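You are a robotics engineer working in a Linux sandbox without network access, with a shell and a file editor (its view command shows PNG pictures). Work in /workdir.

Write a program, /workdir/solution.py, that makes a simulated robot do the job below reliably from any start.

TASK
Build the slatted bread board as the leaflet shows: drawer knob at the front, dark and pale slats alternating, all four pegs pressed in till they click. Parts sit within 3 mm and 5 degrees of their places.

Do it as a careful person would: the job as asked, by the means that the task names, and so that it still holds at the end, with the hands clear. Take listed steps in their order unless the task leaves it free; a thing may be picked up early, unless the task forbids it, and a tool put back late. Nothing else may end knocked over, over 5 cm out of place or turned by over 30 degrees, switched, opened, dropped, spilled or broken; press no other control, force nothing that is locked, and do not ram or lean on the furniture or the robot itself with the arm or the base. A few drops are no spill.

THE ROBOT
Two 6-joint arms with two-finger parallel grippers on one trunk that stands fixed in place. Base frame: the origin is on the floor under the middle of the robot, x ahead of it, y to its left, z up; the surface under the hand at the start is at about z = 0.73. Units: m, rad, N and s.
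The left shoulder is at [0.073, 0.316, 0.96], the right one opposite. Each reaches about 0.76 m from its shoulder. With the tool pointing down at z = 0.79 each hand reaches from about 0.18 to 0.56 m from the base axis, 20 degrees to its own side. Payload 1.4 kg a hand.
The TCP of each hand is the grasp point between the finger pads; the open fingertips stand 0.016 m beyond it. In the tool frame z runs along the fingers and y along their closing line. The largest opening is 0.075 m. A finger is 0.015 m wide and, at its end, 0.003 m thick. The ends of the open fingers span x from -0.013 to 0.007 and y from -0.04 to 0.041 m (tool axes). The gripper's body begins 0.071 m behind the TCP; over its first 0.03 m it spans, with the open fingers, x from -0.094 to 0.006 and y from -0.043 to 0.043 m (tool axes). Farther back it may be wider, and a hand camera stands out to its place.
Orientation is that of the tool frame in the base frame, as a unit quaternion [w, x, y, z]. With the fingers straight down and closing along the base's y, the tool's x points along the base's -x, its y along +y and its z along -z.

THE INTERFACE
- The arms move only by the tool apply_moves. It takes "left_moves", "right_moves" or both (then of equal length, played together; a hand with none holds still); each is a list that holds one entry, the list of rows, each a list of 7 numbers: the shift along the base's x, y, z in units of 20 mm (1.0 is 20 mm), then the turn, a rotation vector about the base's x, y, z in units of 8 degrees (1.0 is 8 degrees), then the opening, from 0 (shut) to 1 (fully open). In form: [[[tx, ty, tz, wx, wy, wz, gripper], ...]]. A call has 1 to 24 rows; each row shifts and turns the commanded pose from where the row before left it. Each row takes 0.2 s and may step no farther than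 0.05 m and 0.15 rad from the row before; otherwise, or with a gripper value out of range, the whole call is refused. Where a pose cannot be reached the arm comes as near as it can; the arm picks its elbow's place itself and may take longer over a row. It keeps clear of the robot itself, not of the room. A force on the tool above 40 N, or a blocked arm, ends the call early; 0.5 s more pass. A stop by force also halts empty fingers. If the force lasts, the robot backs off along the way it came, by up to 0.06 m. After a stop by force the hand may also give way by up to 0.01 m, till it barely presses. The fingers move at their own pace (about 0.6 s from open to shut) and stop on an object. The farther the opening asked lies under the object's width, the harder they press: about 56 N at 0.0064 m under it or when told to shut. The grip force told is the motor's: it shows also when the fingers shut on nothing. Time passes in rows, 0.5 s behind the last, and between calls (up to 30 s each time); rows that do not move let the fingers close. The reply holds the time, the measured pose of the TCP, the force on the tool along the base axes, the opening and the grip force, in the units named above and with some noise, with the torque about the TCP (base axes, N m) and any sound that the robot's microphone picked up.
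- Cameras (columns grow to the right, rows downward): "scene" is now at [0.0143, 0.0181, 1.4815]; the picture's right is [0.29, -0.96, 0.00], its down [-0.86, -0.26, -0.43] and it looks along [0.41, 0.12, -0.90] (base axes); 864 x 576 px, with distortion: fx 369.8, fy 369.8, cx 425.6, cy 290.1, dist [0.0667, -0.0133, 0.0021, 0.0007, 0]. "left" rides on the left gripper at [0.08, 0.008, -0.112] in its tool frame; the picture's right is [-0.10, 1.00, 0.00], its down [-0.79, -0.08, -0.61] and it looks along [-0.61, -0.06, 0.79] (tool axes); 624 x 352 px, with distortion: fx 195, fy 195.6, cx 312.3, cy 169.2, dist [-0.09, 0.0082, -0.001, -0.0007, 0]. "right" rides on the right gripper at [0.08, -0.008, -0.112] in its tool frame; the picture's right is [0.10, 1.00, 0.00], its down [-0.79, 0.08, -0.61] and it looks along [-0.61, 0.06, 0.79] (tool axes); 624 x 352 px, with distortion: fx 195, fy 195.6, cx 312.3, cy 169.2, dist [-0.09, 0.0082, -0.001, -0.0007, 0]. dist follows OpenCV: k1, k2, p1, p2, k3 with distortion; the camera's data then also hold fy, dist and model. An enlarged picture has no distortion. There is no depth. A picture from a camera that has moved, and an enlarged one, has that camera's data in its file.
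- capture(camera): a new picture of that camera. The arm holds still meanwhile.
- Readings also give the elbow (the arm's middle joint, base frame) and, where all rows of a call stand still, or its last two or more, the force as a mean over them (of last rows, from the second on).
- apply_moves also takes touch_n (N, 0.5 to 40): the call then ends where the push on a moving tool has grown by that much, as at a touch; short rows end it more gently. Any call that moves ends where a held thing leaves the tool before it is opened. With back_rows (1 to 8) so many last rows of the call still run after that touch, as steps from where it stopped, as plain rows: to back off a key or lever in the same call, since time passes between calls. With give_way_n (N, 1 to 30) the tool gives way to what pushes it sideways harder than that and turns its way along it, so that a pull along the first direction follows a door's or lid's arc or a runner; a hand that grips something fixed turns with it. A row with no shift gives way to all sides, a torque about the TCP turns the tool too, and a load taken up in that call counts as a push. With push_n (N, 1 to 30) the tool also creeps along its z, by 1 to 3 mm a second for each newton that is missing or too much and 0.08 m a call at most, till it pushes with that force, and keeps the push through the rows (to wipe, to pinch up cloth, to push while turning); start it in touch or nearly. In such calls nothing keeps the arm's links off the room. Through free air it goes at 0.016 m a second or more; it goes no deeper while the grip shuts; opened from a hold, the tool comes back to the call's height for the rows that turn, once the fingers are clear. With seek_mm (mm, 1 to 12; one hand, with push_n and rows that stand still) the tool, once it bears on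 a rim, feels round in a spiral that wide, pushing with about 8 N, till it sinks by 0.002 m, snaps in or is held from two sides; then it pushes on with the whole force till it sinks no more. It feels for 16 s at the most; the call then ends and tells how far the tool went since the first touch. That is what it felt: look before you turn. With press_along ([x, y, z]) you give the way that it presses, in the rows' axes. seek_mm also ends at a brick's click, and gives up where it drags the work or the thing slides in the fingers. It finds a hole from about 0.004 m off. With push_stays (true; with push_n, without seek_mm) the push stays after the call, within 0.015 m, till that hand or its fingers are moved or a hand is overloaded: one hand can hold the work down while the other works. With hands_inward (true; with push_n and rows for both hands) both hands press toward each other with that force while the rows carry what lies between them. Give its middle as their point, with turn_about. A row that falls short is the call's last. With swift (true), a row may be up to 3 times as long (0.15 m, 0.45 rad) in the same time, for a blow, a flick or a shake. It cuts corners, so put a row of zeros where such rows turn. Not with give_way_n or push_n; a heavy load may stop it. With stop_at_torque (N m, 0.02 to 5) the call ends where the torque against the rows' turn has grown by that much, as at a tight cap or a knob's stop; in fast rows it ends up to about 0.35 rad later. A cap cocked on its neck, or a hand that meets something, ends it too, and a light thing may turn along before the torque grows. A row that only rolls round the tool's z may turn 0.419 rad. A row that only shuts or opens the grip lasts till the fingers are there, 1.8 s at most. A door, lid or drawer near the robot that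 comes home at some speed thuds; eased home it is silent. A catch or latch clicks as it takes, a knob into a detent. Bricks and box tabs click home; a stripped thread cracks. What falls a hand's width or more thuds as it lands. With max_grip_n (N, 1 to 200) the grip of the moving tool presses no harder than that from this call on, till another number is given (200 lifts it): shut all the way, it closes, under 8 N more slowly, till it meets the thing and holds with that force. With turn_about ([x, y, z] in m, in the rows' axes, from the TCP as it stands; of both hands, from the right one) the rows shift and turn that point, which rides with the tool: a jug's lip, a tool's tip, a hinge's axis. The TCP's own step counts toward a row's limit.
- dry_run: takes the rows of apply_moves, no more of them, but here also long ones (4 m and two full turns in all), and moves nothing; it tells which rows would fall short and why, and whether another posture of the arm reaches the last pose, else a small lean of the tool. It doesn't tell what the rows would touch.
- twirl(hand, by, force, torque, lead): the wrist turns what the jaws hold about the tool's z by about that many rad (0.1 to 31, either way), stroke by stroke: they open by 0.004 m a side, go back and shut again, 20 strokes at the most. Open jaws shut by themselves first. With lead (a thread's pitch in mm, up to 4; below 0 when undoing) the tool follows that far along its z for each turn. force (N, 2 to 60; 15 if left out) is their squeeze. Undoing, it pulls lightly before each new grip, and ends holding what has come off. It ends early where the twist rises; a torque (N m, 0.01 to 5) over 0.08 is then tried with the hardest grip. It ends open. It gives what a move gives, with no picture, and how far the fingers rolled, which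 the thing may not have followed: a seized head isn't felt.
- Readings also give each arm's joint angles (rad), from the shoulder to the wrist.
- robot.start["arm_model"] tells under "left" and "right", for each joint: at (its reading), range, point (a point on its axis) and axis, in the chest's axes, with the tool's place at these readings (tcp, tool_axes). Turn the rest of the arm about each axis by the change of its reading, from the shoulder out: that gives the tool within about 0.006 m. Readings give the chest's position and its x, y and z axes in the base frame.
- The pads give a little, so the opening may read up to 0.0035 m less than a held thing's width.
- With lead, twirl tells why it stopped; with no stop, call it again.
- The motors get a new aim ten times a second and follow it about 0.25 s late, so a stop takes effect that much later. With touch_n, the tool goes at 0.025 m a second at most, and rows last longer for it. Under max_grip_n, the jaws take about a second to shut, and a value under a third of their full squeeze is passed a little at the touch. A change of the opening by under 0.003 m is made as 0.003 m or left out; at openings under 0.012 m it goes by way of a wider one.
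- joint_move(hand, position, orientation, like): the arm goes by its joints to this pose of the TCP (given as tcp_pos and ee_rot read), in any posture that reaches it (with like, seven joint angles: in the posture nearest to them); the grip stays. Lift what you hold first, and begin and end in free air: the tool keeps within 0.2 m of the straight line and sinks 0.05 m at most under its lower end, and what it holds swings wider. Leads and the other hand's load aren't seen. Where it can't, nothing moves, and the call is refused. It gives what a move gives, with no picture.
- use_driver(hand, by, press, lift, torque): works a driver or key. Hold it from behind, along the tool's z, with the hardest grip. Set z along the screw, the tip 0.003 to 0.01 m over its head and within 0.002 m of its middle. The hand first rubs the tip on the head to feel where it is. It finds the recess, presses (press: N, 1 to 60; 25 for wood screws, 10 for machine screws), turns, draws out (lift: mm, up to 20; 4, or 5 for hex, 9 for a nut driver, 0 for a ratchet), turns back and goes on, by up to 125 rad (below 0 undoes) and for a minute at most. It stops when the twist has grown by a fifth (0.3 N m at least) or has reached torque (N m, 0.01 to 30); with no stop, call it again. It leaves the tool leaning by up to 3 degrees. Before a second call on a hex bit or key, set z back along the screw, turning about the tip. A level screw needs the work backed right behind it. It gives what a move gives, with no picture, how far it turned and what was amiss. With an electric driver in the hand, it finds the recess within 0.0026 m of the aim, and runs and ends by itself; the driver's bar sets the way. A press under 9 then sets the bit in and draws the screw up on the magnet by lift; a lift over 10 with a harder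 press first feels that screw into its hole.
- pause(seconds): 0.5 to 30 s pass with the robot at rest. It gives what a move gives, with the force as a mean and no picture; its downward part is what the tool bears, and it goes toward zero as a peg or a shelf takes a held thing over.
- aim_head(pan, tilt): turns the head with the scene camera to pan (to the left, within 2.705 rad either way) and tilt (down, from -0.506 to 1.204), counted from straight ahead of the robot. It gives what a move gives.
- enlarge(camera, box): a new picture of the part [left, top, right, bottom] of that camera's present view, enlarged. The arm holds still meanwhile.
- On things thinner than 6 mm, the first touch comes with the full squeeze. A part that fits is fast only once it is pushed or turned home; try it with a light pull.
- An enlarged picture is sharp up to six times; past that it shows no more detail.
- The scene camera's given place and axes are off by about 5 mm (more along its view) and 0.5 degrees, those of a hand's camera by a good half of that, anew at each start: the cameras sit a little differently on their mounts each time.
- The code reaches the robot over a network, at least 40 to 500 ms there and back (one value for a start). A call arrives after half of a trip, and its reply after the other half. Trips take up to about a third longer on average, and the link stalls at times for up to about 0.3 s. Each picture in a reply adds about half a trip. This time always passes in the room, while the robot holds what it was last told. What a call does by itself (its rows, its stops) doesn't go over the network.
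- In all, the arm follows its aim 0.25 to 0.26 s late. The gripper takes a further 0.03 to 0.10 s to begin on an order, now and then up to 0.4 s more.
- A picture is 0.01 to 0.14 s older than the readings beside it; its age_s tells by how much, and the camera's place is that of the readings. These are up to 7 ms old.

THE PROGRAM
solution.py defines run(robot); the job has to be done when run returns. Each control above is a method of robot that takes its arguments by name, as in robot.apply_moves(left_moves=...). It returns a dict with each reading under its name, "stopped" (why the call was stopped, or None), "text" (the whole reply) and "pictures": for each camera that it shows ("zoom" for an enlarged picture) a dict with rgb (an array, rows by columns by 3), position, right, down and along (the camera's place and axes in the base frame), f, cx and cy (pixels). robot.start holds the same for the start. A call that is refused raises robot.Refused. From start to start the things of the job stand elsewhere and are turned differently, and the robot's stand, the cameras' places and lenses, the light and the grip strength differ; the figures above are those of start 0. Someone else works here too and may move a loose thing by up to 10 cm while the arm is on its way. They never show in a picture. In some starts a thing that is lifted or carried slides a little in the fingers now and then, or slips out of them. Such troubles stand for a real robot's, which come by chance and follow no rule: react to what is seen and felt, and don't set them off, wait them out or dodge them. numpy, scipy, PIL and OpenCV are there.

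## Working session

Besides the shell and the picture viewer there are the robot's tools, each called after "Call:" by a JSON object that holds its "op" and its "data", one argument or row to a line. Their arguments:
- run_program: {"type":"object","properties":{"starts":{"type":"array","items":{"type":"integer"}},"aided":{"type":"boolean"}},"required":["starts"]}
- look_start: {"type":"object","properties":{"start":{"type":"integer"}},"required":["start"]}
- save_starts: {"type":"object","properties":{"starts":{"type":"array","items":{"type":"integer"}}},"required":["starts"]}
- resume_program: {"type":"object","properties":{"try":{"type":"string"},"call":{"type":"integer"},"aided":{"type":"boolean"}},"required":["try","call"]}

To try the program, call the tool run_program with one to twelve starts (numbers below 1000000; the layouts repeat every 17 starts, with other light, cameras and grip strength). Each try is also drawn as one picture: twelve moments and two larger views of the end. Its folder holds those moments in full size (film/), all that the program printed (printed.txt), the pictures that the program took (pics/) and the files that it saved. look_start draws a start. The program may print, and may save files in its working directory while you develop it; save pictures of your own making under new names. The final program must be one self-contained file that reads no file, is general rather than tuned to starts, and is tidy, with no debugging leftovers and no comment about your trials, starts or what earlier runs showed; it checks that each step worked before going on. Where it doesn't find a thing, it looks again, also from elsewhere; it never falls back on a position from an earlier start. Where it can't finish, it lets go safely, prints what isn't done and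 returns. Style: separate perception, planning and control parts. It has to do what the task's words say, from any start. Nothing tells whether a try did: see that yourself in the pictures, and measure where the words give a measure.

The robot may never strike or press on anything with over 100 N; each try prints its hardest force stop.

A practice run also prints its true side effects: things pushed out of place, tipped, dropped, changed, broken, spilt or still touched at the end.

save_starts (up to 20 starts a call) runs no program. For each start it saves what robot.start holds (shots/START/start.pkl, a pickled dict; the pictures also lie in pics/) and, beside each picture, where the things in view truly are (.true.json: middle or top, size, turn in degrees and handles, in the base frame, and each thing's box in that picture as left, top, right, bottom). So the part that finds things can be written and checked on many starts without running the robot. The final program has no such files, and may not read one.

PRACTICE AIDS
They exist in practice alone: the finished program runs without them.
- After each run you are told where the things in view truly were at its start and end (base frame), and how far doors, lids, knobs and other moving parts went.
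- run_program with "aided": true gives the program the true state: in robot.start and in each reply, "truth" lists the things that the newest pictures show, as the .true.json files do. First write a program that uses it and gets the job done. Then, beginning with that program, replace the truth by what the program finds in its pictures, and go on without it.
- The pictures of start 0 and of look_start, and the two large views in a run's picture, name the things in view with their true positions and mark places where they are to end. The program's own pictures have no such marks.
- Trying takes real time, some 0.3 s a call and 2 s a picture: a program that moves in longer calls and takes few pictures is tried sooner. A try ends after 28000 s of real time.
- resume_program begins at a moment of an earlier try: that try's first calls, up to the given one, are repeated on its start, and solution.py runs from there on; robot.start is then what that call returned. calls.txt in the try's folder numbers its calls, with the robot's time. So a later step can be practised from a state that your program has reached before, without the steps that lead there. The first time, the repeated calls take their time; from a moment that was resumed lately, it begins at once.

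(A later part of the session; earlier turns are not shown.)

```bash
cd /workdir; cat src/10_shapes.py src/70_job.py
```

```text
# ---------------------------------------------------------------------------
# Shapes of the kit and of the gripper (mm; z up from the underside)
# ---------------------------------------------------------------------------

COLOURS = {
    "table": (185, 160, 115), "wood": (180, 122, 70), "mat": (108, 130, 158),
    "green": (66, 122, 85), "dark": (78, 52, 46), "pale": (218, 202, 165),
    "red": (172, 42, 38), "hole": (45, 28, 18), "brass": (160, 120, 35),
    "robot": (48, 48, 52), "paper": (215, 213, 210),
}


class Shape:
    """A union of convex solids, with the lines and circles that outline it."""

    def __init__(self):
        self.solids, self.pieces, self.lines, self.rings, self.tubes = [], [], [], [], []
        self.corners, self.blocks = np.zeros((0, 3)), np.zeros((0, 2, 3))

    def hull(self, points, colour):
        points = np.array(points, float) * MM
        planes = np.unique(ConvexHull(points).equations.round(7), axis=0)
        self.solids.append((planes, np.array(COLOURS[colour], float),
                            points.min(0), points.max(0)))
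        self.pieces.append(points)
        self.corners = np.vstack([self.corners, points])
        self.bounds = self.corners.min(0), self.corners.max(0)
        self.blocks = np.vstack([self.blocks, [[points.min(0), points.max(0)]]])
        return self

    def skin(self, step):
        """Points about step apart all over the surface."""
        points = []
        for piece in self.pieces:
            for a, b, c in piece[ConvexHull(piece).simplices]:
                n = int(np.linalg.norm([b - a, c - a, c - b], axis=1).max() / step * 1.5) + 1
                i, j = np.nonzero(np.add.outer(np.arange(n + 1), np.arange(n + 1)) <= n)
                points.append(a + np.outer(i, b - a) / n + np.outer(j, c - a) / n)
        points = np.vstack(points)
        first = np.unique(np.rint(points / step), axis=0, return_index=True)[1]
        return np.vstack([points[first]] + [p for p in self.pieces if len(p) <= 8])

    def box(self, xs, ys, zs, colour, outline=True):
        corners = np.array(list(itertools.product(xs, ys, zs)), float)
        if outline:
            self.lines += [(a * MM, b * MM) for a, b in itertools.combinations(corners, 2)
                           if (a != b).sum() == 1]
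        return self.hull(corners, colour)

    def rod(self, foot, top, radius, colour, bevel=0.0, outline=True):
        foot, top = np.array(foot, float), np.array(top, float)
        axis = unit(top - foot)
        across = aligning(UP, axis)[:, :2]
        angles = np.arange(16) * np.pi / 8
        circle = np.c_[np.cos(angles), np.sin(angles)] @ across.T * 1.01
        levels = [(foot, radius), (top - axis * bevel, radius), (top, radius - bevel)]
        if outline:
            self.rings += [(c * MM, across, r * MM) for c, r in levels[:2]]
            self.tubes.append((foot * MM, (top - axis * bevel) * MM, radius * MM))
        return self.hull(np.vstack([c + circle * r for c, r in levels]), colour)

    def hole(self, x, y, z, radius):
        self.rings.append((np.array([x, y, z]) * MM, np.eye(3)[:, :2], radius * MM))
        return self.rod((x, y, z - 1), (x, y, z + 0.02), radius, "hole", outline=False)


BASE_TOP, DOWEL_HEIGHT, RAIL_HEIGHT, KEEPER_HEIGHT = 14, 8, 34, 9
MAT_HEIGHT, HOLDER_HEIGHT = 8, 30
RAIL_X, HOLE_Y, BACK_Y = 88, 98, 102
NOTCH_PITCH, NOTCH_WIDTH, NOTCH_DEPTH, NOTCH_END = 26, 12.8, 12, -6.5
PEG_SHAFT, PEG_LENGTH = 50, 62
RAIL_TOP = BASE_TOP + RAIL_HEIGHT
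SLAT_Z, KEEPER_TOP = RAIL_TOP - NOTCH_DEPTH, RAIL_TOP + KEEPER_HEIGHT
PEG_Z = KEEPER_TOP - PEG_SHAFT


def base_shape():
    shape = Shape().box((-100, 100), (-110, 110), (2, BASE_TOP), "wood")
    for sx, sy in itertools.product((-1, 1), repeat=2):
        shape.hole(sx * RAIL_X, sy * HOLE_Y, BASE_TOP, 4.5)
    dowels = list(itertools.product((-RAIL_X, RAIL_X), (-65, 65))) + [(-50, BACK_Y), (50, BACK_Y)]
    for x, y in dowels:
        shape.rod((x, y, BASE_TOP), (x, y, BASE_TOP + DOWEL_HEIGHT), 4, "pale", bevel=1)
    return shape


def rail_shape():
    """The notches open toward +x."""
    floor = RAIL_HEIGHT - NOTCH_DEPTH
    shape = Shape().box((-12, 12), (-110, 110), (0, floor), "wood")
    shape.box((-12, NOTCH_END), (-110, 110), (floor, RAIL_HEIGHT), "wood")
    walls = [k * NOTCH_PITCH + s * NOTCH_WIDTH / 2 for k in range(-3, 4) for s in (-1, 1)]
    for ys in np.reshape([-110] + walls + [110], (-1, 2)):
        shape.box((NOTCH_END, 12), ys, (floor, RAIL_HEIGHT), "wood")
    return shape.hole(0, -HOLE_Y, RAIL_HEIGHT, 4.5).hole(0, HOLE_Y, RAIL_HEIGHT, 4.5)


def drawer_shape():
    """The origin is that of the drawer's place on the base; the knob points to -y."""
    shape = Shape().box((-74.5, 74.5), (-115.5, -110), (0, 34), "green")
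    shape.box((-74.4, 74.4), (-110, 93), (0, 1.5), "green", outline=False)
    for xs, ys in (((-74.4, -73), (-110, 93)), ((73, 74.4), (-110, 93)),
                   ((-74.4, 74.4), (91.6, 93)), ((-74.4, 74.4), (-110, -107))):
        shape.box(xs, ys, (1.5, 17.5), "green", outline=False)
    for x, y, z in ((74.4, 93, 17.5), (73, 91.6, 1.5)):
        path = np.array([(-x, -106, z), (-x, y, z), (x, y, z), (x, -106, z)]) * MM
        shape.lines += list(zip(path, path[1:]))
    shape.rod((0, -115.5, 16), (0, -122, 16), 3, "brass", outline=False)
    return shape.rod((0, -122, 16), (0, -130, 16), 7, "brass", bevel=1.5)


def keeper_shape():
    shape = Shape().box((-12, 12), (-110, 110), (0, KEEPER_HEIGHT), "dark")
    return shape.hole(0, -HOLE_Y, KEEPER_HEIGHT, 4.5).hole(0, HOLE_Y, KEEPER_HEIGHT, 4.5)


def peg_shape():
    """The origin is at the tip."""
    shape = Shape().rod((0, 0, PEG_SHAFT), (0, 0, 0), 4, "red", bevel=1.5)
    return shape.rod((0, 0, PEG_SHAFT), (0, 0, PEG_LENGTH), 8, "red", bevel=1.5)


def holder_shape(with_peg=False):
    shape = peg_shape() if with_peg else Shape()
    return shape.rod((0, 0, 0), (0, 0, HOLDER_HEIGHT), 10, "pale").hole(0, 0, HOLDER_HEIGHT, 4.5)


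def slat_shape(colour):
    return Shape().box((-6, 6), (-94, 94), (0, 12), colour)


SHAPES = {
    "base": base_shape(),
    "rail": rail_shape(),
    "back": Shape().box((-8, 8), (-75.5, 75.5), (0, RAIL_HEIGHT), "wood"),
    "drawer": drawer_shape(),
    "dark": slat_shape("dark"),
    "pale": slat_shape("pale"),
    "keeper": keeper_shape(),
    "peg": peg_shape(),
    "mat": Shape().box((-165, 165), (-160, 160), (0, MAT_HEIGHT), "mat"),
    "holder": holder_shape(),
    "full holder": holder_shape(with_peg=True),
}
ROUND = ("peg", "holder", "full holder")


def finger_shape(side):
    """A finger in the tool's axes, with its pad on y = 0."""
    def level(z, far, thick):
        return np.array([(x, side * y, z) for x in (far, 6.5) for y in (0, thick)], float)

    levels = [level(15.5, -5.3, 2.5), level(-11.5, -28.7, 7.6), level(-53, -72, 24.5),
              level(-68, -94, 24.5)]
    shape = Shape()
    for lower, upper in zip(levels, levels[1:]):
        shape.hull(np.vstack([lower, upper]), "robot")
    tip, knee, shin = (points * MM for points in levels[:3])
    shape.lines = [(tip[0], knee[0]), (tip[0], tip[2]), (tip[2], tip[3]), (tip[3], knee[3]),
                   (knee[3], shin[3])]
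    return shape


def palm_shape():
    shape = Shape().box((-94, 8), (-45, 45), (-75, -60), "robot", outline=False)
    shape.box((-80, -8), (-55, 55), (-103, -70), "robot", outline=False)
    return shape.rod((-44, 0, -100), (-44, 0, -250), 34, "robot", outline=False)


FINGERS = {side: finger_shape(side) for side in (-1, 1)}
PALM = palm_shape()
CAMERA_ARM = Shape().box((0, 106), (-22, 22), (-135, -98), "robot")


# ---------------------------------------------------------------------------
# The job
# ---------------------------------------------------------------------------

# seats: the poses, in the base's frame, in which a part may be left at this place
Place = namedtuple("Place", "name kind seats")


def place(name, kind, xyz, yaws):
    return Place(name, kind, np.array([flat_pose(*np.array(xyz) * MM, yaw * DEG) for yaw in yaws]))


SIDES = (("right", 1), ("left", -1))
STEPS = [
    [place(side + " rail", "rail", (s * RAIL_X, 0, BASE_TOP), [90 + 90 * s]) for side, s in SIDES],
    [place("back rail", "back", (0, BACK_Y, BASE_TOP), (90, -90))],
    [place("drawer", "drawer", (0, -0.4, BASE_TOP), [0])],
    [place("dark slat %d" % (k + 4), "dark", (0, k * NOTCH_PITCH, SLAT_Z), (90, -90)) for k in (3, 1, -1, -3)],
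    [place("pale slat %d" % (k + 4), "pale", (0, k * NOTCH_PITCH, SLAT_Z), (90, -90)) for k in (2, 0, -2)],
    [place(side + " keeper", "keeper", (s * RAIL_X, 0, RAIL_TOP), (0, 180)) for side, s in SIDES],
    [place("%s %s peg" % (end, side), "peg", (s * RAIL_X, e * HOLE_Y, PEG_SET), range(0, 360, 10))
     for end, e in (("back", 1), ("front", -1)) for side, s in SIDES],
]
# Parts that nothing locates, and between which bounds their ends may be seen, in mm along the base's x and y.
# Rails confine the drawer on three sides, and the pegs draw a keeper into its place.
SLIDING = {"drawer": ((-3.5, -1.9), (3.5, 3.8)), "keeper": ((-5.5, -5.5), (5.5, 5.5))}
HEAD_AIMS = ((0.15, 1.1), (0.0, 1.0), (0.35, 1.0), (0.15, 1.2))
PATIENCE, MOST_SETBACKS = 7, 40


def note(*words):
    pass


class Job:
    def __init__(self, robot):
        self.robot = robot
        self.hands = [Hand(robot, side) for side in ("left", "right")]
        self.table = Table()
        self.eyes = Eyes(robot, self.hands, self.table)
        self.planner = Planner(self.hands, self.table)
        self.skills = Skills(self.hands, self.table, self.eyes, self.planner)
        self.head_aims, self.trouble, self.tows = itertools.cycle(HEAD_AIMS), None, 0
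        self.done, self.checked, self.clicked = {}, set(), set()

    def open_places(self, step):
        return [spot for spot in step if spot.name not in self.done]

    # -- keeping track --------------------------------------------------------

    def take_stock(self):
        """Clears the hands away and brings the model of the table up to date."""
        for hand in self.hands:
            self.skills.withdraw(hand)
        if self.table.base is None:
            self.eyes.aim_head(*next(self.head_aims))
            if not self.eyes.first_survey():
                raise Setback("the mats or the base weren't found")
        else:
            if not self.eyes.view_table(whole=True):
                raise Setback("the board wasn't found")
            self.check_parts()
            self.eyes.survey()
            for spot in next(filter(None, map(self.open_places, STEPS)), ()):
                self.recognise(spot)
        self.table.bound()

    def inspect(self):
        for hand in self.hands:
            self.skills.park(hand)
        self.skills.attempt = None
        if not (self.eyes.view_table(whole=False) and self.check_parts()):
            raise Setback("a part isn't in its place")

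    def check_parts(self):
        """Measures the parts that are new or could have moved; those out of place count as loose again."""
        all_well = True
        for spot in itertools.chain(*STEPS):
            part = self.done.get(spot.name)
            if part is None or (spot.name in self.checked and part.kind not in ("peg", *SLIDING)):
                continue
            if self.is_seated(part, spot):
                self.checked.add(spot.name)
                continue
            all_well = False
            del self.done[spot.name]
            self.checked.discard(spot.name)
            self.clicked.discard(spot.name)
            part.ride_on(None)
        return all_well

    def is_seated(self, part, spot):
        known = spot.name in self.checked
        if part.kind == "peg":
            share = self.eyes.find_depth(part, self.eyes.tiles)
            return share > (0.25 if known else 0.45) and part.local[2, 3] < (RAIL_TOP - 4) * MM
        before, unmoved = part.local, self.eyes.support_for(part)
        share = self.eyes.stray_of(part)
        if share < 0.5 or (known and unmoved > share - 0.1):
            part.local = before
            return known and unmoved > 0.3
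        seat, miss = self.nearest_seat(part, spot)
        if part.kind in SLIDING:
            low, high = np.array(SLIDING[part.kind]) * MM
            return ((miss[:, :2] > low) & (miss[:, :2] < high)).all()
        seen, part.local = part.local, seat.copy()
        if np.abs(miss).max() < 2.5 * MM or self.eyes.support_for(part) > share - 0.1:
            return True
        part.local = seen
        return False

    def nearest_seat(self, part, spot):
        """The seat that a part is nearest to, and how far its ends are off along the base's axes."""
        base = self.table.base.T
        return min(((seat, miss_of(part, base @ seat) @ base[:3, :3]) for seat in spot.seats),
                   key=lambda pair: np.abs(pair[1]).max())

    def recognise(self, spot):
        """A part that was lost on its way may have come to sit in its place."""
        table = self.table
        if spot.kind == "peg" and len(table.of_kind("peg")) < KIT["peg"]:
            peg = Body("peg", spot.seats[0], table.base)
            table.bodies.append(peg)
            if self.eyes.find_depth(peg, self.eyes.tiles) < 0.55:
                table.bodies.remove(peg)
            elif peg.local[2, 3] < (RAIL_TOP - 4) * MM:
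                self.done[spot.name] = peg
            else:
                peg.ride_on(None)
        for part in table.loose(spot.kind) if spot.kind != "peg" else ():
            if np.abs(self.nearest_seat(part, spot)[1]).max() < 1.8 * MM:
                part.ride_on(table.base)
                self.done[spot.name] = part

    # -- building ---------------------------------------------------------------

    def parts_for(self, spots):
        """The loose parts to choose from; one that lies on the board has to be cleared first."""
        table, kind = self.table, spots[0].kind
        if not table.loose(kind):
            self.skills.search(kind)
        parts = sorted(table.loose(kind), key=lambda b: b.centre[0])
        astray = [b for b in parts if footprint_has(table.base, b.centre, 10 * MM)]
        there = (table.base.T @ spots[0].seats[0])[:3, 3]
        return [min(astray, key=lambda b: np.linalg.norm(b.centre - there))] if astray else parts

    def fill(self, spots):
        """Takes a part to one of these places, or to where it can be taken better."""
        table, planner, skills = self.table, self.planner, self.skills
        parts = self.parts_for(spots)
        if spots[0].kind in SLIDING and self.slide_home(parts[0], spots[0]):
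            return
        options = [(planner.move_for(parts, table.base.T @ s.seats), s) for s in spots]
        options = [option for option in options if option[0]]
        if not options:
            raise Setback("no way was found to fit the " + spots[0].name)
        move, spot = max(options, key=lambda option: option[0].cost)
        hand, part = move.hand, move.part
        note("MOVE", spot.name, hand.side, move.cost, move.roll, move.rest is not None, "w", move.width / MM, "p", angle_between(-move.grasp[:3, 2], UP) / DEG)
        skills.take(move)
        goals = table.base.T @ spot.seats if move.rest is None else move.rest[None]
        k = planner.goal_for(hand, goals)
        if k is None:
            skills.put_down(hand, planner.rest_for(hand))
        elif move.rest is not None:
            skills.put_down(hand, move.rest)
        else:
            skills.put_in(hand, spot.seats[k])
            self.done[spot.name] = part

    def slide_home(self, part, spot):
        """Slides a part that lies flat close by its place; tells if it is such a one."""
        goal = self.table.base.T @ self.nearest_seat(part, spot)[0]
        near = (np.abs(offset(goal, part.T)) < spread((20, 40, 2), (1.5, 1.5, 12))).all()
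        move = near and self.planner.direct(part, goal[None])
        if move:
            note("SLIDE", spot.name, offset(goal, part.T) / spread(1, 1))
            self.skills.slide(move, part, goal, 1.2 * MM)
            part.ride_on(self.table.base)
            self.done[spot.name] = part
        return bool(move)

    def draw_board_near(self):
        """Slides the board toward the robot, by a rail, till both arms can work on all of it."""
        table, base = self.table, self.table.base
        mats = table.of_kind("mat")
        front = min(mat.corners[:, 0].min() for mat in mats)
        heading = np.mean([yaw_of(mat.T) for mat in mats])
        middle = np.mean([mat.T[:2, 3] for mat in mats], 0)
        x = max(0.39, front + 0.085)
        goal = flat_pose(x, middle[1] + (x - middle[0]) * np.tan(heading), TABLE_Z, heading - np.pi / 2)
        way = offset(base.T, goal)
        if abs(way[1]) < 15 * MM * (1 + self.tows) and abs(way[5]) < 7 * DEG * (1 + self.tows):
            return
        moves = (self.planner.direct(rail, (goal @ rail.local)[None], TOWING_GRASPS)
                 for rail in table.of_kind("rail"))
        move = min(filter(None, moves), key=lambda m: m.cost, default=None)
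        if move:
            note("DRAG", move.hand.side, move.cost, way / spread(1, 1))
            self.checked.clear()
            self.tows += 1
            self.skills.slide(move, base, goal, 9 * MM)
            self.inspect()

    def build(self):
        for number, step in enumerate(STEPS):
            if all(spot.name in self.checked for spot in step):
                continue
            if number == 1 and self.open_places(step):
                self.draw_board_near()
            for _ in range(3 * len(step)):
                spots = self.open_places(step)
                if spots:
                    self.fill(spots if number == 0 else spots[:1])
            if self.open_places(step):
                raise Setback("a part couldn't be brought to its place")
            self.inspect()
        for spot in STEPS[-1]:
            if spot.name not in self.clicked and self.skills.press(self.done[spot.name]):
                self.clicked.add(spot.name)
        self.inspect()
        if len(self.clicked) < len(STEPS[-1]):
            raise Setback("a peg didn't click")

    def work(self):
        """Builds on till the board is done, or setbacks come with no progress between them."""
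        best, in_a_row = 0, 0
        for _ in range(MOST_SETBACKS):
            try:
                self.take_stock()
                self.build()
                return True
            except (Setback, self.robot.Refused) as setback:
                note("SETBACK", setback)
                self.trouble = setback
            if self.skills.attempt:
                hand, T = self.skills.attempt
                hand.mishaps.append(T)
                self.skills.attempt = None
            progress = len(self.done) + len(self.checked) + len(self.clicked)
            best, in_a_row = max(best, progress), 1 if progress > best else in_a_row + 1
            if in_a_row == PATIENCE:
                break
        return False

    def give_up(self):
        for hand in self.hands:
            for step in (self.skills.withdraw, self.skills.release, self.skills.withdraw):
                try:
                    step(hand)
                except (Setback, self.robot.Refused):
                    continue
        left = [spot.name for spot in itertools.chain(*STEPS) if spot.name not in self.checked]
        left += ["pressing the " + spot.name for spot in STEPS[-1] if spot.name not in self.clicked]
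        print("Stopped, because %s. Not done: %s." % (self.trouble, ", ".join(left) or "the last check"))


def run(robot):
    job = Job(robot)
    if job.work():
        print("The bread board is built, and all four pegs have clicked.")
    else:
        job.give_up()
```

```bash
cd /workdir; cat src/55_eyes.py src/50_control.py
```

```text
# ---------------------------------------------------------------------------
# Perception: taking pictures and keeping the table's model in step with them
# ---------------------------------------------------------------------------

WIDE_VIEW, TIP_VIEW = (60, 0, 564, 283), (222, 100, 402, 201)
FINE = (3 * MM, 1.9 * MM)
PADS = pose((0, 0, 10 * MM))
SLID = spread((1, 0.6, 6), (2, 6, 3))


class Eyes:
    def __init__(self, robot, hands, table):
        self.robot, self.hands, self.table = robot, hands, table
        self.scene, self.lens, self.board_seen = None, None, None
        self.tiles, self.doubted = [], []

    def aim_head(self, pan, tilt):
        self.robot.aim_head(pan=pan, tilt=tilt)
        self.lens = self.robot.capture(camera="scene")["pictures"]["scene"]
        self.scene = Frame(camera_pose(self.lens))

    def scene_view(self, low, high):
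        """An enlarged picture of a part of the table."""
        corners = [(x, y, z) for x, y in itertools.product(*zip(low, high)) for z in (TABLE_Z, 0.79)]
        uv = View(self.lens, self.scene).project(np.array(corners))[0]
        size = np.array(self.lens["rgb"].shape[1::-1])
        box = np.r_[np.maximum(uv.min(0) - 4, 0), np.minimum(uv.max(0) + 4, size)]
        picture = self.robot.enlarge(camera="scene", box=box.tolist())["pictures"]["zoom"]
        return View(picture, self.scene)

    def scene_tiles(self):
        low, high = self.table.area
        ys = np.linspace(low[1], high[1], 5)
        return [self.scene_view((low[0], a), (high[0], b)) for a, b in zip(ys, ys[1:])]

    def first_survey(self):
        """Finds the mats, the base between them and the parts, and trues up the scene camera on them."""
        table = self.table
        table.bodies.clear()
        finder = Finder(PlanView([self.scene_view(*table.area)], *table.area), table.bodies)
        if len(finder.find("mat", 2, 0.3)) < 2:
            return False
        table.bound()
        self.tiles = self.scene_tiles()
        finder.plan = PlanView(self.tiles, *table.area)
        if not finder.find("base", 1, 0.45):
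            return False
        base, = table.of_kind("base")
        if np.prod([mat.centre[1] - base.centre[1] for mat in table.of_kind("mat")]) > 0:
            return False
        table.base = base
        self.adjust(5 * MM, *FINE)
        finder.plan = PlanView(self.tiles, *table.area)
        finder.find_kit()
        self.adjust(*FINE)
        self.board_seen = base.T
        table.add_racks()
        finder.racks = table.racks
        for body in filter(finder.unsound, table.of_kind(*RACKED)):
            table.bodies.remove(body)
            finder.find_near(body)
        return True

    def adjust(self, *reaches):
        free = {b: leeway(b, 4, 1.5) for b in self.table.bodies}
        Fit(self.tiles, self.table.bodies, {self.scene: spread(5, 0.5), **free}).refine(*reaches)

    def survey(self):
        """Looks anew for loose things that don't show clearly in their places, or that the
        hands keep missing, and for all that is lost."""
        table, shares = self.table, {}
        for body in table.loose("holder", *GRIPS):
            fit = Fit(self.tiles, table.bodies, {body: leeway(body, 2, 1)}, [body])
            share, count = fit.refine(4 * MM, *FINE).support()
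            if (share < 0.62 and count > 3) or body.misses > 1:
                note("gone", body.kind, fit.support(), body.misses, body.centre / MM)
                fit.undo()
                if body.kind != "holder":
                    table.bodies.remove(body)
                    shares[body] = share
        before = list(table.bodies)
        decoys = [body for body in shares if body.misses > 1]
        table.lost += [body for body in shares if body not in decoys]
        finder = Finder(PlanView(self.tiles, *table.area), table.bodies, table.racks, decoys)
        for body in table.lost:
            if finder.lacks(body.kind) and not finder.find_near(body, 0.7):
                if shares.get(body, 0) > 0.5 and not body.misses:
                    finder.restore(body)
        finder.find_kit()
        for body, share in shares.items():
            if share > 0.4 and body.misses < 4 and finder.lacks(body.kind):
                finder.restore(body)
        table.lost = [body for body in table.lost if finder.lacks(body.kind) and body not in table.bodies]
        for b in table.bodies:
            if b not in before:
                note("found", b.kind, b.centre / MM, yaw_of(b.T) / DEG, b.T[2, :3] / DEG)

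    def search(self, hand):
        """Looks for the missing parts in a picture from a hand's camera."""
        table, view = self.table, self.look(hand)
        Finder(PlanView([view], *table.area), table.bodies, table.racks).find_kit()

    def view_table(self, whole):
        """New pictures of the board, or of all the table."""
        corners = self.table.base.corners[:, :2]
        self.tiles = (self.scene_tiles() if whole else
                      [self.scene_view(corners.min(0) - 0.03, corners.max(0) + 0.02)])
        return self.follow_board(whole)

    def stray_of(self, part):
        """How far a part of the board is seen to lie from where it is thought to."""
        fit = Fit(self.tiles, self.table.bodies, {part: leeway(part, 3, 1)}, [part])
        share = fit.search(9 * MM, 600).refine(4 * MM, *FINE).support()[0]
        note("check", part.kind, share, fit.strayed()[[0, 1, 5]] / spread(1, 1)[[0, 1, 5]])
        return share

    def support_for(self, part):
        """How well the pictures bear out that a part of the board lies just where it is thought to."""
        fit = Fit(self.tiles, self.table.bodies, {part: leeway(part, 0.3, 0.1)}, [part])
        share = fit.refine(*FINE).support()[0]
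        fit.undo()
        return share

    def follow_board(self, widely):
        """Finds the base again with what is built on it: as last seen, or outward from where it is thought to be."""
        base, board = self.table.base, self.table.board()
        unsettled = "keeper" if any(b.kind == "dark" for b in board) else "drawer"
        loose = [b for b in board if b.kind == unsettled]
        firm = [b for b in board if b not in loose]
        was = base.T
        base.put(self.board_seen)
        best = unmoved = self.try_board(loose)
        trials = [t for t in itertools.product(range(-6, 7), range(-6, 7), range(-6, 7, 3))
                  if np.linalg.norm(t) <= (6 if widely else 1)]
        for x, y, swing in sorted(trials, key=np.linalg.norm):
            base.put(was @ flat_pose(20 * MM * x, 20 * MM * y, 0, 4 * DEG * swing))
            Fit(self.tiles, self.table.bodies, {base: leeway(base, 7, 4)}, firm).search(22 * MM, 1500).refine(5 * MM)
            Fit(self.tiles, self.table.bodies, {base: leeway(base, 3, 1)}, firm).search(8 * MM, 600)
            best = max(best, self.try_board(loose), key=lambda pair: pair[0])
            if best[0] > 0.62:
                break
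        base.put(was if best[0] <= 0.45 else unmoved[1] if unmoved[0] > best[0] - 0.05 else best[1])
        note("board", best[0], offset(was, base.T) / spread(1, 1), offset(self.board_seen, base.T)[[0, 1, 5]] / spread(1, 1)[[0, 1, 5]])
        self.board_seen = base.T
        return best[0] > 0.45

    def try_board(self, loose):
        """How well the pictures bear out the board about where it is put, and where just it is then."""
        base, bodies = self.table.base, self.table.bodies
        searches = [Fit(self.tiles, bodies, {b: leeway(b, 2, 0.6)}, [b]).search(8 * MM, 400) for b in loose]
        free = {b: leeway(b, 1.5, 0.5) for b in [base] + loose}
        fit = Fit(self.tiles, bodies, free, self.table.board())
        share, found = fit.refine(*FINE).support()[0], base.T
        for each in [fit] + searches:
            each.undo()
        note("try", share)
        return share, found

    def fit(self, hand, view, free, measured=None):
        return Fit([view], self.table.bodies + hand.bodies, free, measured)

    def look(self, hand, box=WIDE_VIEW, without=(), bent=False):
        """Takes a picture and finds the hand's place from what it shows.

        An arm that bears on something is bent: the picture then tells nothing about its joints.
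        """
        view = hand.picture(box)
        anchors = [b for b in self.table.bodies if b.trusted and b is not hand.load
                   and b not in without and view.shows(b.probes).any()]
        doubt = 1.3 * hand.model.doubt(hand.reading) + (spread(2, 0.8) if bent else spread(0.6, 0.1))
        trials = []
        for widening in (1, 2.5, 6):
            wider = np.minimum(widening * doubt, np.maximum(2.5 * doubt, spread(8, 2)))
            reach = np.clip(5 * wider[:3].max(), 8 * MM, 40 * MM)
            fit = self.fit(hand, view, {hand.frame: wider}, anchors)
            share, count = fit.search(reach, 1200 if reach < 20 * MM else 3000).refine(
                *[8 * MM] * int(reach > 20 * MM), 4 * MM, *FINE).support()
            merit = share * (count > 15) - 0.1 * (widening > 1 and hand.calibrated)
            trials.append((merit, wider, hand.frame.local))
            if merit <= 0.55:
                note("look?", share, count, fit.strayed() / spread(1, 1))
            fit.undo()
            if count <= 15 and hand.calibrated and widening == 1:
                return view
            if merit > 0.55:
                break
        merit, doubt, found = max(trials, key=lambda trial: trial[0])
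        if merit < 0.45:
            if box is not WIDE_VIEW:
                return view
            hand.model.loosen(4)
            raise Setback("the %s camera doesn't show what it should" % hand.side)
        hand.frame.local = found
        roots = dict.fromkeys(b.chain()[-1] for b in anchors)
        free = {b: leeway(b, 1.5 if b is self.table.base else 1, 0.3) for b in roots}
        fit = self.fit(hand, view, {hand.frame: doubt, **free}, anchors).refine(*FINE)
        seen = hand.frame.T
        fit.undo()
        if not bent:
            hand.model.update(hand.reading, seen, fit.covariance[:6, :6])
        hand.frame.local = seen if bent else hand.model.true(hand.reading)
        return view

    def close_box(self, hand, points):
        """The part of a hand camera's picture that holds some points."""
        uv = View(hand.lens, hand.camera).project(points)[0]
        middle, size = (uv.min(0) + uv.max(0)) / 2, np.array(hand.lens["rgb"].shape[1::-1])
        half = np.clip((np.ptp(uv, axis=0) / size).max() + 0.1, 0.4, 0.8) * size / 2
        middle = np.clip(middle, half, size - half)
        return np.r_[middle - half, middle + half].tolist()

    def find_fingers(self, hand):
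        """Measures where the hand's camera sits against the open fingertips."""
        view, seen = hand.picture(TIP_VIEW), hand.camera.T
        tips = Frame(hand.frame.T)
        fingers = [Body("finger", f.local, tips, f.shape) for f in hand.fingers.values()]
        fit = Fit([view], self.table.bodies + fingers, {tips: spread(3, 0.02)}, fingers)
        if fit.search(9 * MM, 800).refine(3 * MM, 1.5 * MM, 0.8 * MM).support()[0] < 0.6:
            return False
        hand.camera.local = inverse(tips.T) @ seen
        return True

    def find_part(self, hand, view, part, doubt, others=()):
        """Fits a part, with what rides on it, to a hand's picture; tells if that bears it out."""
        fit = Fit([view, *others], self.table.bodies + hand.bodies, {part: doubt},
                  [b for b in self.table.bodies if b is part or (b.trusted and part in b.chain())])
        reach = np.clip(3 * doubt[:3].max() + 0.2 * doubt[3:].max(), 6 * MM, 25 * MM)
        quality, nearby = fit.refine(4 * MM, *FINE).quality(part), part.local
        fit.undo()
        farther = fit.search(reach, 800).refine(4 * MM, *FINE).quality(part)
        if farther > quality + 0.05:
            quality = farther
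        else:
            part.local = nearby
        note("seen", part.kind, quality, farther, fit.strayed() / spread(1, 1))
        if quality < 0.38:
            fit.undo()
        return quality >= 0.38

    def mind_neighbours(self, hand, view):
        """Makes sure that the loose things near a hand are where they are thought to be."""
        for body in self.table.loose(*GRIPS):
            distance = np.linalg.norm((body.probes - hand.frame.T[:3, 3])[:, :2], axis=1).min()
            if distance < 0.16 and body not in self.doubted and view.shows(body.probes).any():
                fit = self.fit(hand, view, {body: leeway(body, 1.5, 0.7)}, [body])
                share, count = fit.refine(4 * MM, *FINE).support()
                fit.undo()
                if share < 0.3 and count >= 12:
                    self.doubted.append(body)
                    raise Setback("a %s has been moved" % body.kind)

    def second_view(self, hand):
        """The board and a hand's load from the scene camera, trued up on the board as it is known."""
        board = self.table.board()
        points = np.vstack([self.table.base.corners, hand.load.corners + (0.03, 0, 0)])[:, :2]
        view = self.scene_view(points.min(0) - 0.01, points.max(0) + 0.01)
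        view.frame = Frame(self.scene.T)
        fit = Fit([view], self.table.bodies + hand.bodies + [hand.arm()],
                  {view.frame: spread(2, 0.02)}, [body for body in board if body.trusted])
        share = fit.search(7 * MM, 400).refine(*FINE).support()[0]
        note("second", fit.support(), fit.strayed()[:3] / MM)
        return [view] if share > 0.45 else []

    def refit(self, hand, views, part):
        """Measures a part of the board in pictures where a hand and its arm may hide some of it."""
        fit = Fit(views, self.table.bodies + hand.bodies + [hand.arm()], {part: leeway(part, 1.5, 0.5)}, [part])
        share = fit.search(6 * MM, 400).refine(4 * MM, *FINE).support()[0]
        note("refit", fit.support(), fit.strayed()[[0, 1, 5]] / spread(1, 1)[[0, 1, 5]])
        if share < 0.5:
            fit.undo()

    def find_load(self, hand, views, doubt):
        """Measures how a part lies in the hand; doubt is along it, across it and upward.

        If the pictures bear that out poorly, the part may have slid down or swung between
        the pads. Tells whether they leave it believable that the part is where it is put.
        """
        part, closing = hand.load, hand.frame.T[:3, 1]
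        along = unit(np.cross(closing, UP))
        hold = Frame(PADS, hand.frame)
        hold.put(pose(hold.T[:3, 3], np.c_[along, closing, np.cross(along, closing)]))
        part.ride_on(hold)
        before = hold.local
        bodies = self.table.bodies + hand.bodies + [hand.arm()]
        fit = Fit(views, bodies, {hold: doubt}, [part])
        reach = max(2.5 * doubt[:3].max() + 0.2 * doubt[4], 5 * MM)
        share, count = fit.search(reach, 1200).refine(4 * MM, *FINE).support()
        best = hold.local if share > 0.3 else before
        note("held", share, [len(e.uv) for e in fit.edges], offset(before, hold.local) / spread(1, 1))
        if share < 0.7:
            hold.local = before @ pose(UP * -5 * MM)
            fit = Fit(views, bodies, {hold: SLID}, [part]).search(25 * MM, 3000)
            if_slid = fit.refine(8 * MM, 4 * MM, *FINE).support()[0]
            note("slid?", if_slid, [len(e.uv) for e in fit.edges], offset(before, hold.local) / spread(1, 1))
            if if_slid > max(share + 0.15, share + 16 / max(count, 1), 0.55):
                best, share = hold.local, if_slid
        hold.local = best
        part.ride_on(hand.frame)
        return share > 0.25 or count < 40

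    def find_depth(self, peg, views, others=()):
        """Finds how deep a peg stands in its hole; gives the share of its edges that is borne out."""
        trials = []
        for z in np.arange(PEG_Z, RAIL_TOP + 6, 3) * MM:
            peg.local[2, 3] = z
            fit = Fit(views, self.table.bodies + list(others), {peg: spread((0.7, 0.7, 1.2), 0.01)}, [peg])
            share, count = fit.refine(*FINE).support()
            trials.append((share * count / (count + 3), peg.local))
            fit.undo()
        share, best = max(trials, key=lambda trial: trial[0])
        peg.local[2, 3] = best[2, 3]
        note("depth", share, best[:3, 3] / MM)
        return share


# ---------------------------------------------------------------------------
# Control: one hand
# ---------------------------------------------------------------------------

FULL_OPENING = 75 * MM
ROW_SHIFT, ROW_TURN, ROWS_PER_CALL = 20 * MM, 8 * DEG, 24
FAST, GENTLE = 40 * MM, 8 * MM
SHORTFALL = re.compile(r"row (?P<row>\d+): .*?short by (?P<shift>[\d.]+) m and (?P<turn>[\d.]+) rad")


def between(A, B, t):
    return pose(A[:3, 3] + t * (B[:3, 3] - A[:3, 3]), A @ turn(*t * rotvec(inverse(A) @ B)))


def paced(poses, step, ease=True):
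    """Poses for successive rows along a path; eased, it starts and ends at half speed."""
    ways = [offset(A, B) for A, B in zip(poses, poses[1:])]
    angle = min(step / 0.08, 0.125)
    lengths = [max(np.linalg.norm(w[:3]) / step, np.linalg.norm(w[3:]) / angle, 1e-6) for w in ways]
    marks = np.r_[0, np.cumsum(lengths)]
    speeds = np.ones(int(np.ceil(marks[-1])))
    if ease and marks[-1] > 0.5:
        speeds = np.r_[0.5, speeds[1:], 0.5]
    places = np.interp(np.cumsum(speeds) / speeds.sum() * marks[-1], marks, np.arange(len(marks)))
    starts = np.minimum(places.astype(int), len(ways) - 1)
    return [between(poses[k], poses[k + 1], p - k) for k, p in zip(starts, places)]


class Hand:
    """Moves one arm to true poses, and knows where its fingers, camera and load are."""

    def __init__(self, robot, side):
        self.robot, self.side, start = robot, side, robot.start
        model = start["arm_model"][side]
        chest = pose(start["chest position"], np.array(start["chest axes"]).T)
        self.model = Calibration(Kinematics(model, chest))
        self.reading = self.command = chest @ pose(model["tcp"], np.array(model["tool_axes"]).T)
        self.lens = start["pictures"][side]
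        self.mount = inverse(self.reading) @ camera_pose(self.lens)
        self.seen_at = self.reading
        self.frame = Frame(self.reading)
        self.camera = Frame(self.mount, self.frame)
        self.fingers = {s: Body("robot", np.eye(4), self.frame, FINGERS[s], False) for s in FINGERS}
        self.bodies = [Body("robot", np.eye(4), self.frame, PALM, False), *self.fingers.values()]
        self.opening, self.load, self.parked, self.calibrated = FULL_OPENING, None, False, False
        self.load_width, self.shortfall, self.mishaps = 0.0, 0.0, []
        self.take_in(start)

    def take_in(self, reply):
        self.reply = reply
        self.reading = pose(reply[self.side + "_tcp_pos"], from_quaternion(reply[self.side + "_ee_rot"]))
        self.width, self.elbow = reply[self.side + "_width"], reply[self.side + "_elbow"]
        self.frame.local = self.model.true(self.reading)
        for side, finger in self.fingers.items():
            finger.local = pose((0, side * self.width / 2, 0))

    def arm(self):
        """What else of the arm may hide things from the scene camera, roughly."""
        elbow = carry(inverse(self.frame.T), self.elbow) / MM
        shape = Shape().hull(CAMERA_ARM.corners / MM, "robot")
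        shape.rod((-44, 0, -240), elbow, 45, "robot", outline=False)
        return Body("robot", np.eye(4), self.frame, shape, False)

    def in_steps(self, targets):
        """Commands for successive rows that lead through some targets, none too long for a row or a joint."""
        steps = []
        for A, B in zip([self.command] + targets, targets):
            shift, twist = np.linalg.norm(offset(A, B).reshape(2, 3), axis=1)
            bend = np.ptp(self.model.kinematics.joints(np.array([A, B]))[:, 2])
            count = int(max(shift / 0.049, twist / 0.148, bend / 0.2)) + 1
            steps += [between(A, B, (k + 1) / count) for k in range(count)]
        return steps

    def row(self, A, B):
        shift, twist = B[:3, 3] - A[:3, 3], rotvec(B @ inverse(A))
        return np.r_[shift / ROW_SHIFT, twist / ROW_TURN, self.opening / FULL_OPENING].round(5).tolist()

    def play(self, poses, **options):
        """Rows through true poses; gives why they were stopped, or None. It goes on after a near miss."""
        steps = self.in_steps([self.model.reading(T) for T in poses])
        self.parked = False
        while steps:
            batch, steps = steps[:ROWS_PER_CALL], steps[ROWS_PER_CALL:]
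            rows = [self.row(A, B) for A, B in zip([self.command] + batch, batch)]
            self.take_in(self.robot.apply_moves(**{self.side + "_moves": [rows]}, **options))
            stopped, fell_short = self.reply["stopped"], "out of reach" in self.reply["text"]
            self.command = self.reading if stopped or fell_short or "push_n" in options else batch[-1]
            self.mind_load()
            if stopped:
                return stopped
            if fell_short:
                miss = SHORTFALL.search(self.reply["text"])
                if not miss or float(miss["shift"]) > 15 * MM or float(miss["turn"]) > 6 * DEG:
                    return "a pose was out of reach"
                steps = self.in_steps(batch[int(miss["row"]):] + steps)
        return None

    def heard_click(self):
        return any(sound in str(self.reply.get("heard")) for sound in ("click", "snap"))

    def mind_load(self):
        part = self.load
        if part and (self.width < self.load_width - 4 * MM or "left the tool" in (self.reply["stopped"] or "")):
            part.ride_on(None)
            self.load = None
            raise Setback("the %s slipped out of the fingers" % part.kind)

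    def trace(self, poses, step=GENTLE):
        """Goes through poses that may bring it into light touch with the work."""
        path = [self.aim] + list(poses)
        stopped = self.play([T for leg in zip(path, path[1:]) for T in paced(leg, step, ease=False)])
        if stopped:
            raise Setback(stopped)

    @property
    def aim(self):
        return self.model.true(self.command)

    def follow(self, legs, step=FAST):
        """Goes along paths in free air, and takes up half of what the arm then falls short by."""
        legs = [[self.aim] + legs[0][1:]] + legs[1:]
        stopped = self.play([T for leg in legs for T in paced(leg, step)])
        if stopped:
            raise Setback(stopped)
        self.shortfall, twist = np.linalg.norm(offset(self.command, self.reading).reshape(2, 3), axis=1)
        share = 1 / max(2, self.shortfall / (6 * MM), twist / (3 * DEG))
        self.command = between(self.command, self.reading, share)

    def go(self, T, step=FAST):
        self.follow([[self.aim, T]], step)

    def settle(self, T, points, tolerance, tries=4):
        """Goes to a pose till the given points of the tool are within tolerance of their places."""
        for _ in range(tries):
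            miss = carry(self.frame.T, points) - carry(T, points)
            if np.linalg.norm(miss * (1, 1, 0.4), axis=1).max() < tolerance:
                break
            self.go(T, GENTLE)
            if self.shortfall > 8 * MM:
                raise Setback("something holds the %s hand back" % self.side)

    def relax(self):
        """Stops pulling or pushing on whatever holds the hand back."""
        self.play(paced([self.aim, self.model.true(self.reading)], GENTLE, ease=False))

    def set_opening(self, opening):
        self.opening = opening
        return self.play([self.aim])

    def picture(self, box):
        """An enlarged picture from the hand's camera, once it is at rest; the hand's pose is taken from it."""
        for _ in range(4):
            picture = self.robot.enlarge(camera=self.side, box=list(box))["pictures"]["zoom"]
            before, self.reading = self.reading, camera_pose(picture) @ inverse(self.mount)
            shift, twist = np.linalg.norm(offset(before, self.reading).reshape(2, 3), axis=1)
            if shift < 2.3 * MM and twist < 0.4 * DEG:
                break
        self.model.drift(self.seen_at, self.reading)
        self.seen_at = self.reading
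        self.frame.local = self.model.true(self.reading)
        return View(picture, self.camera)
```

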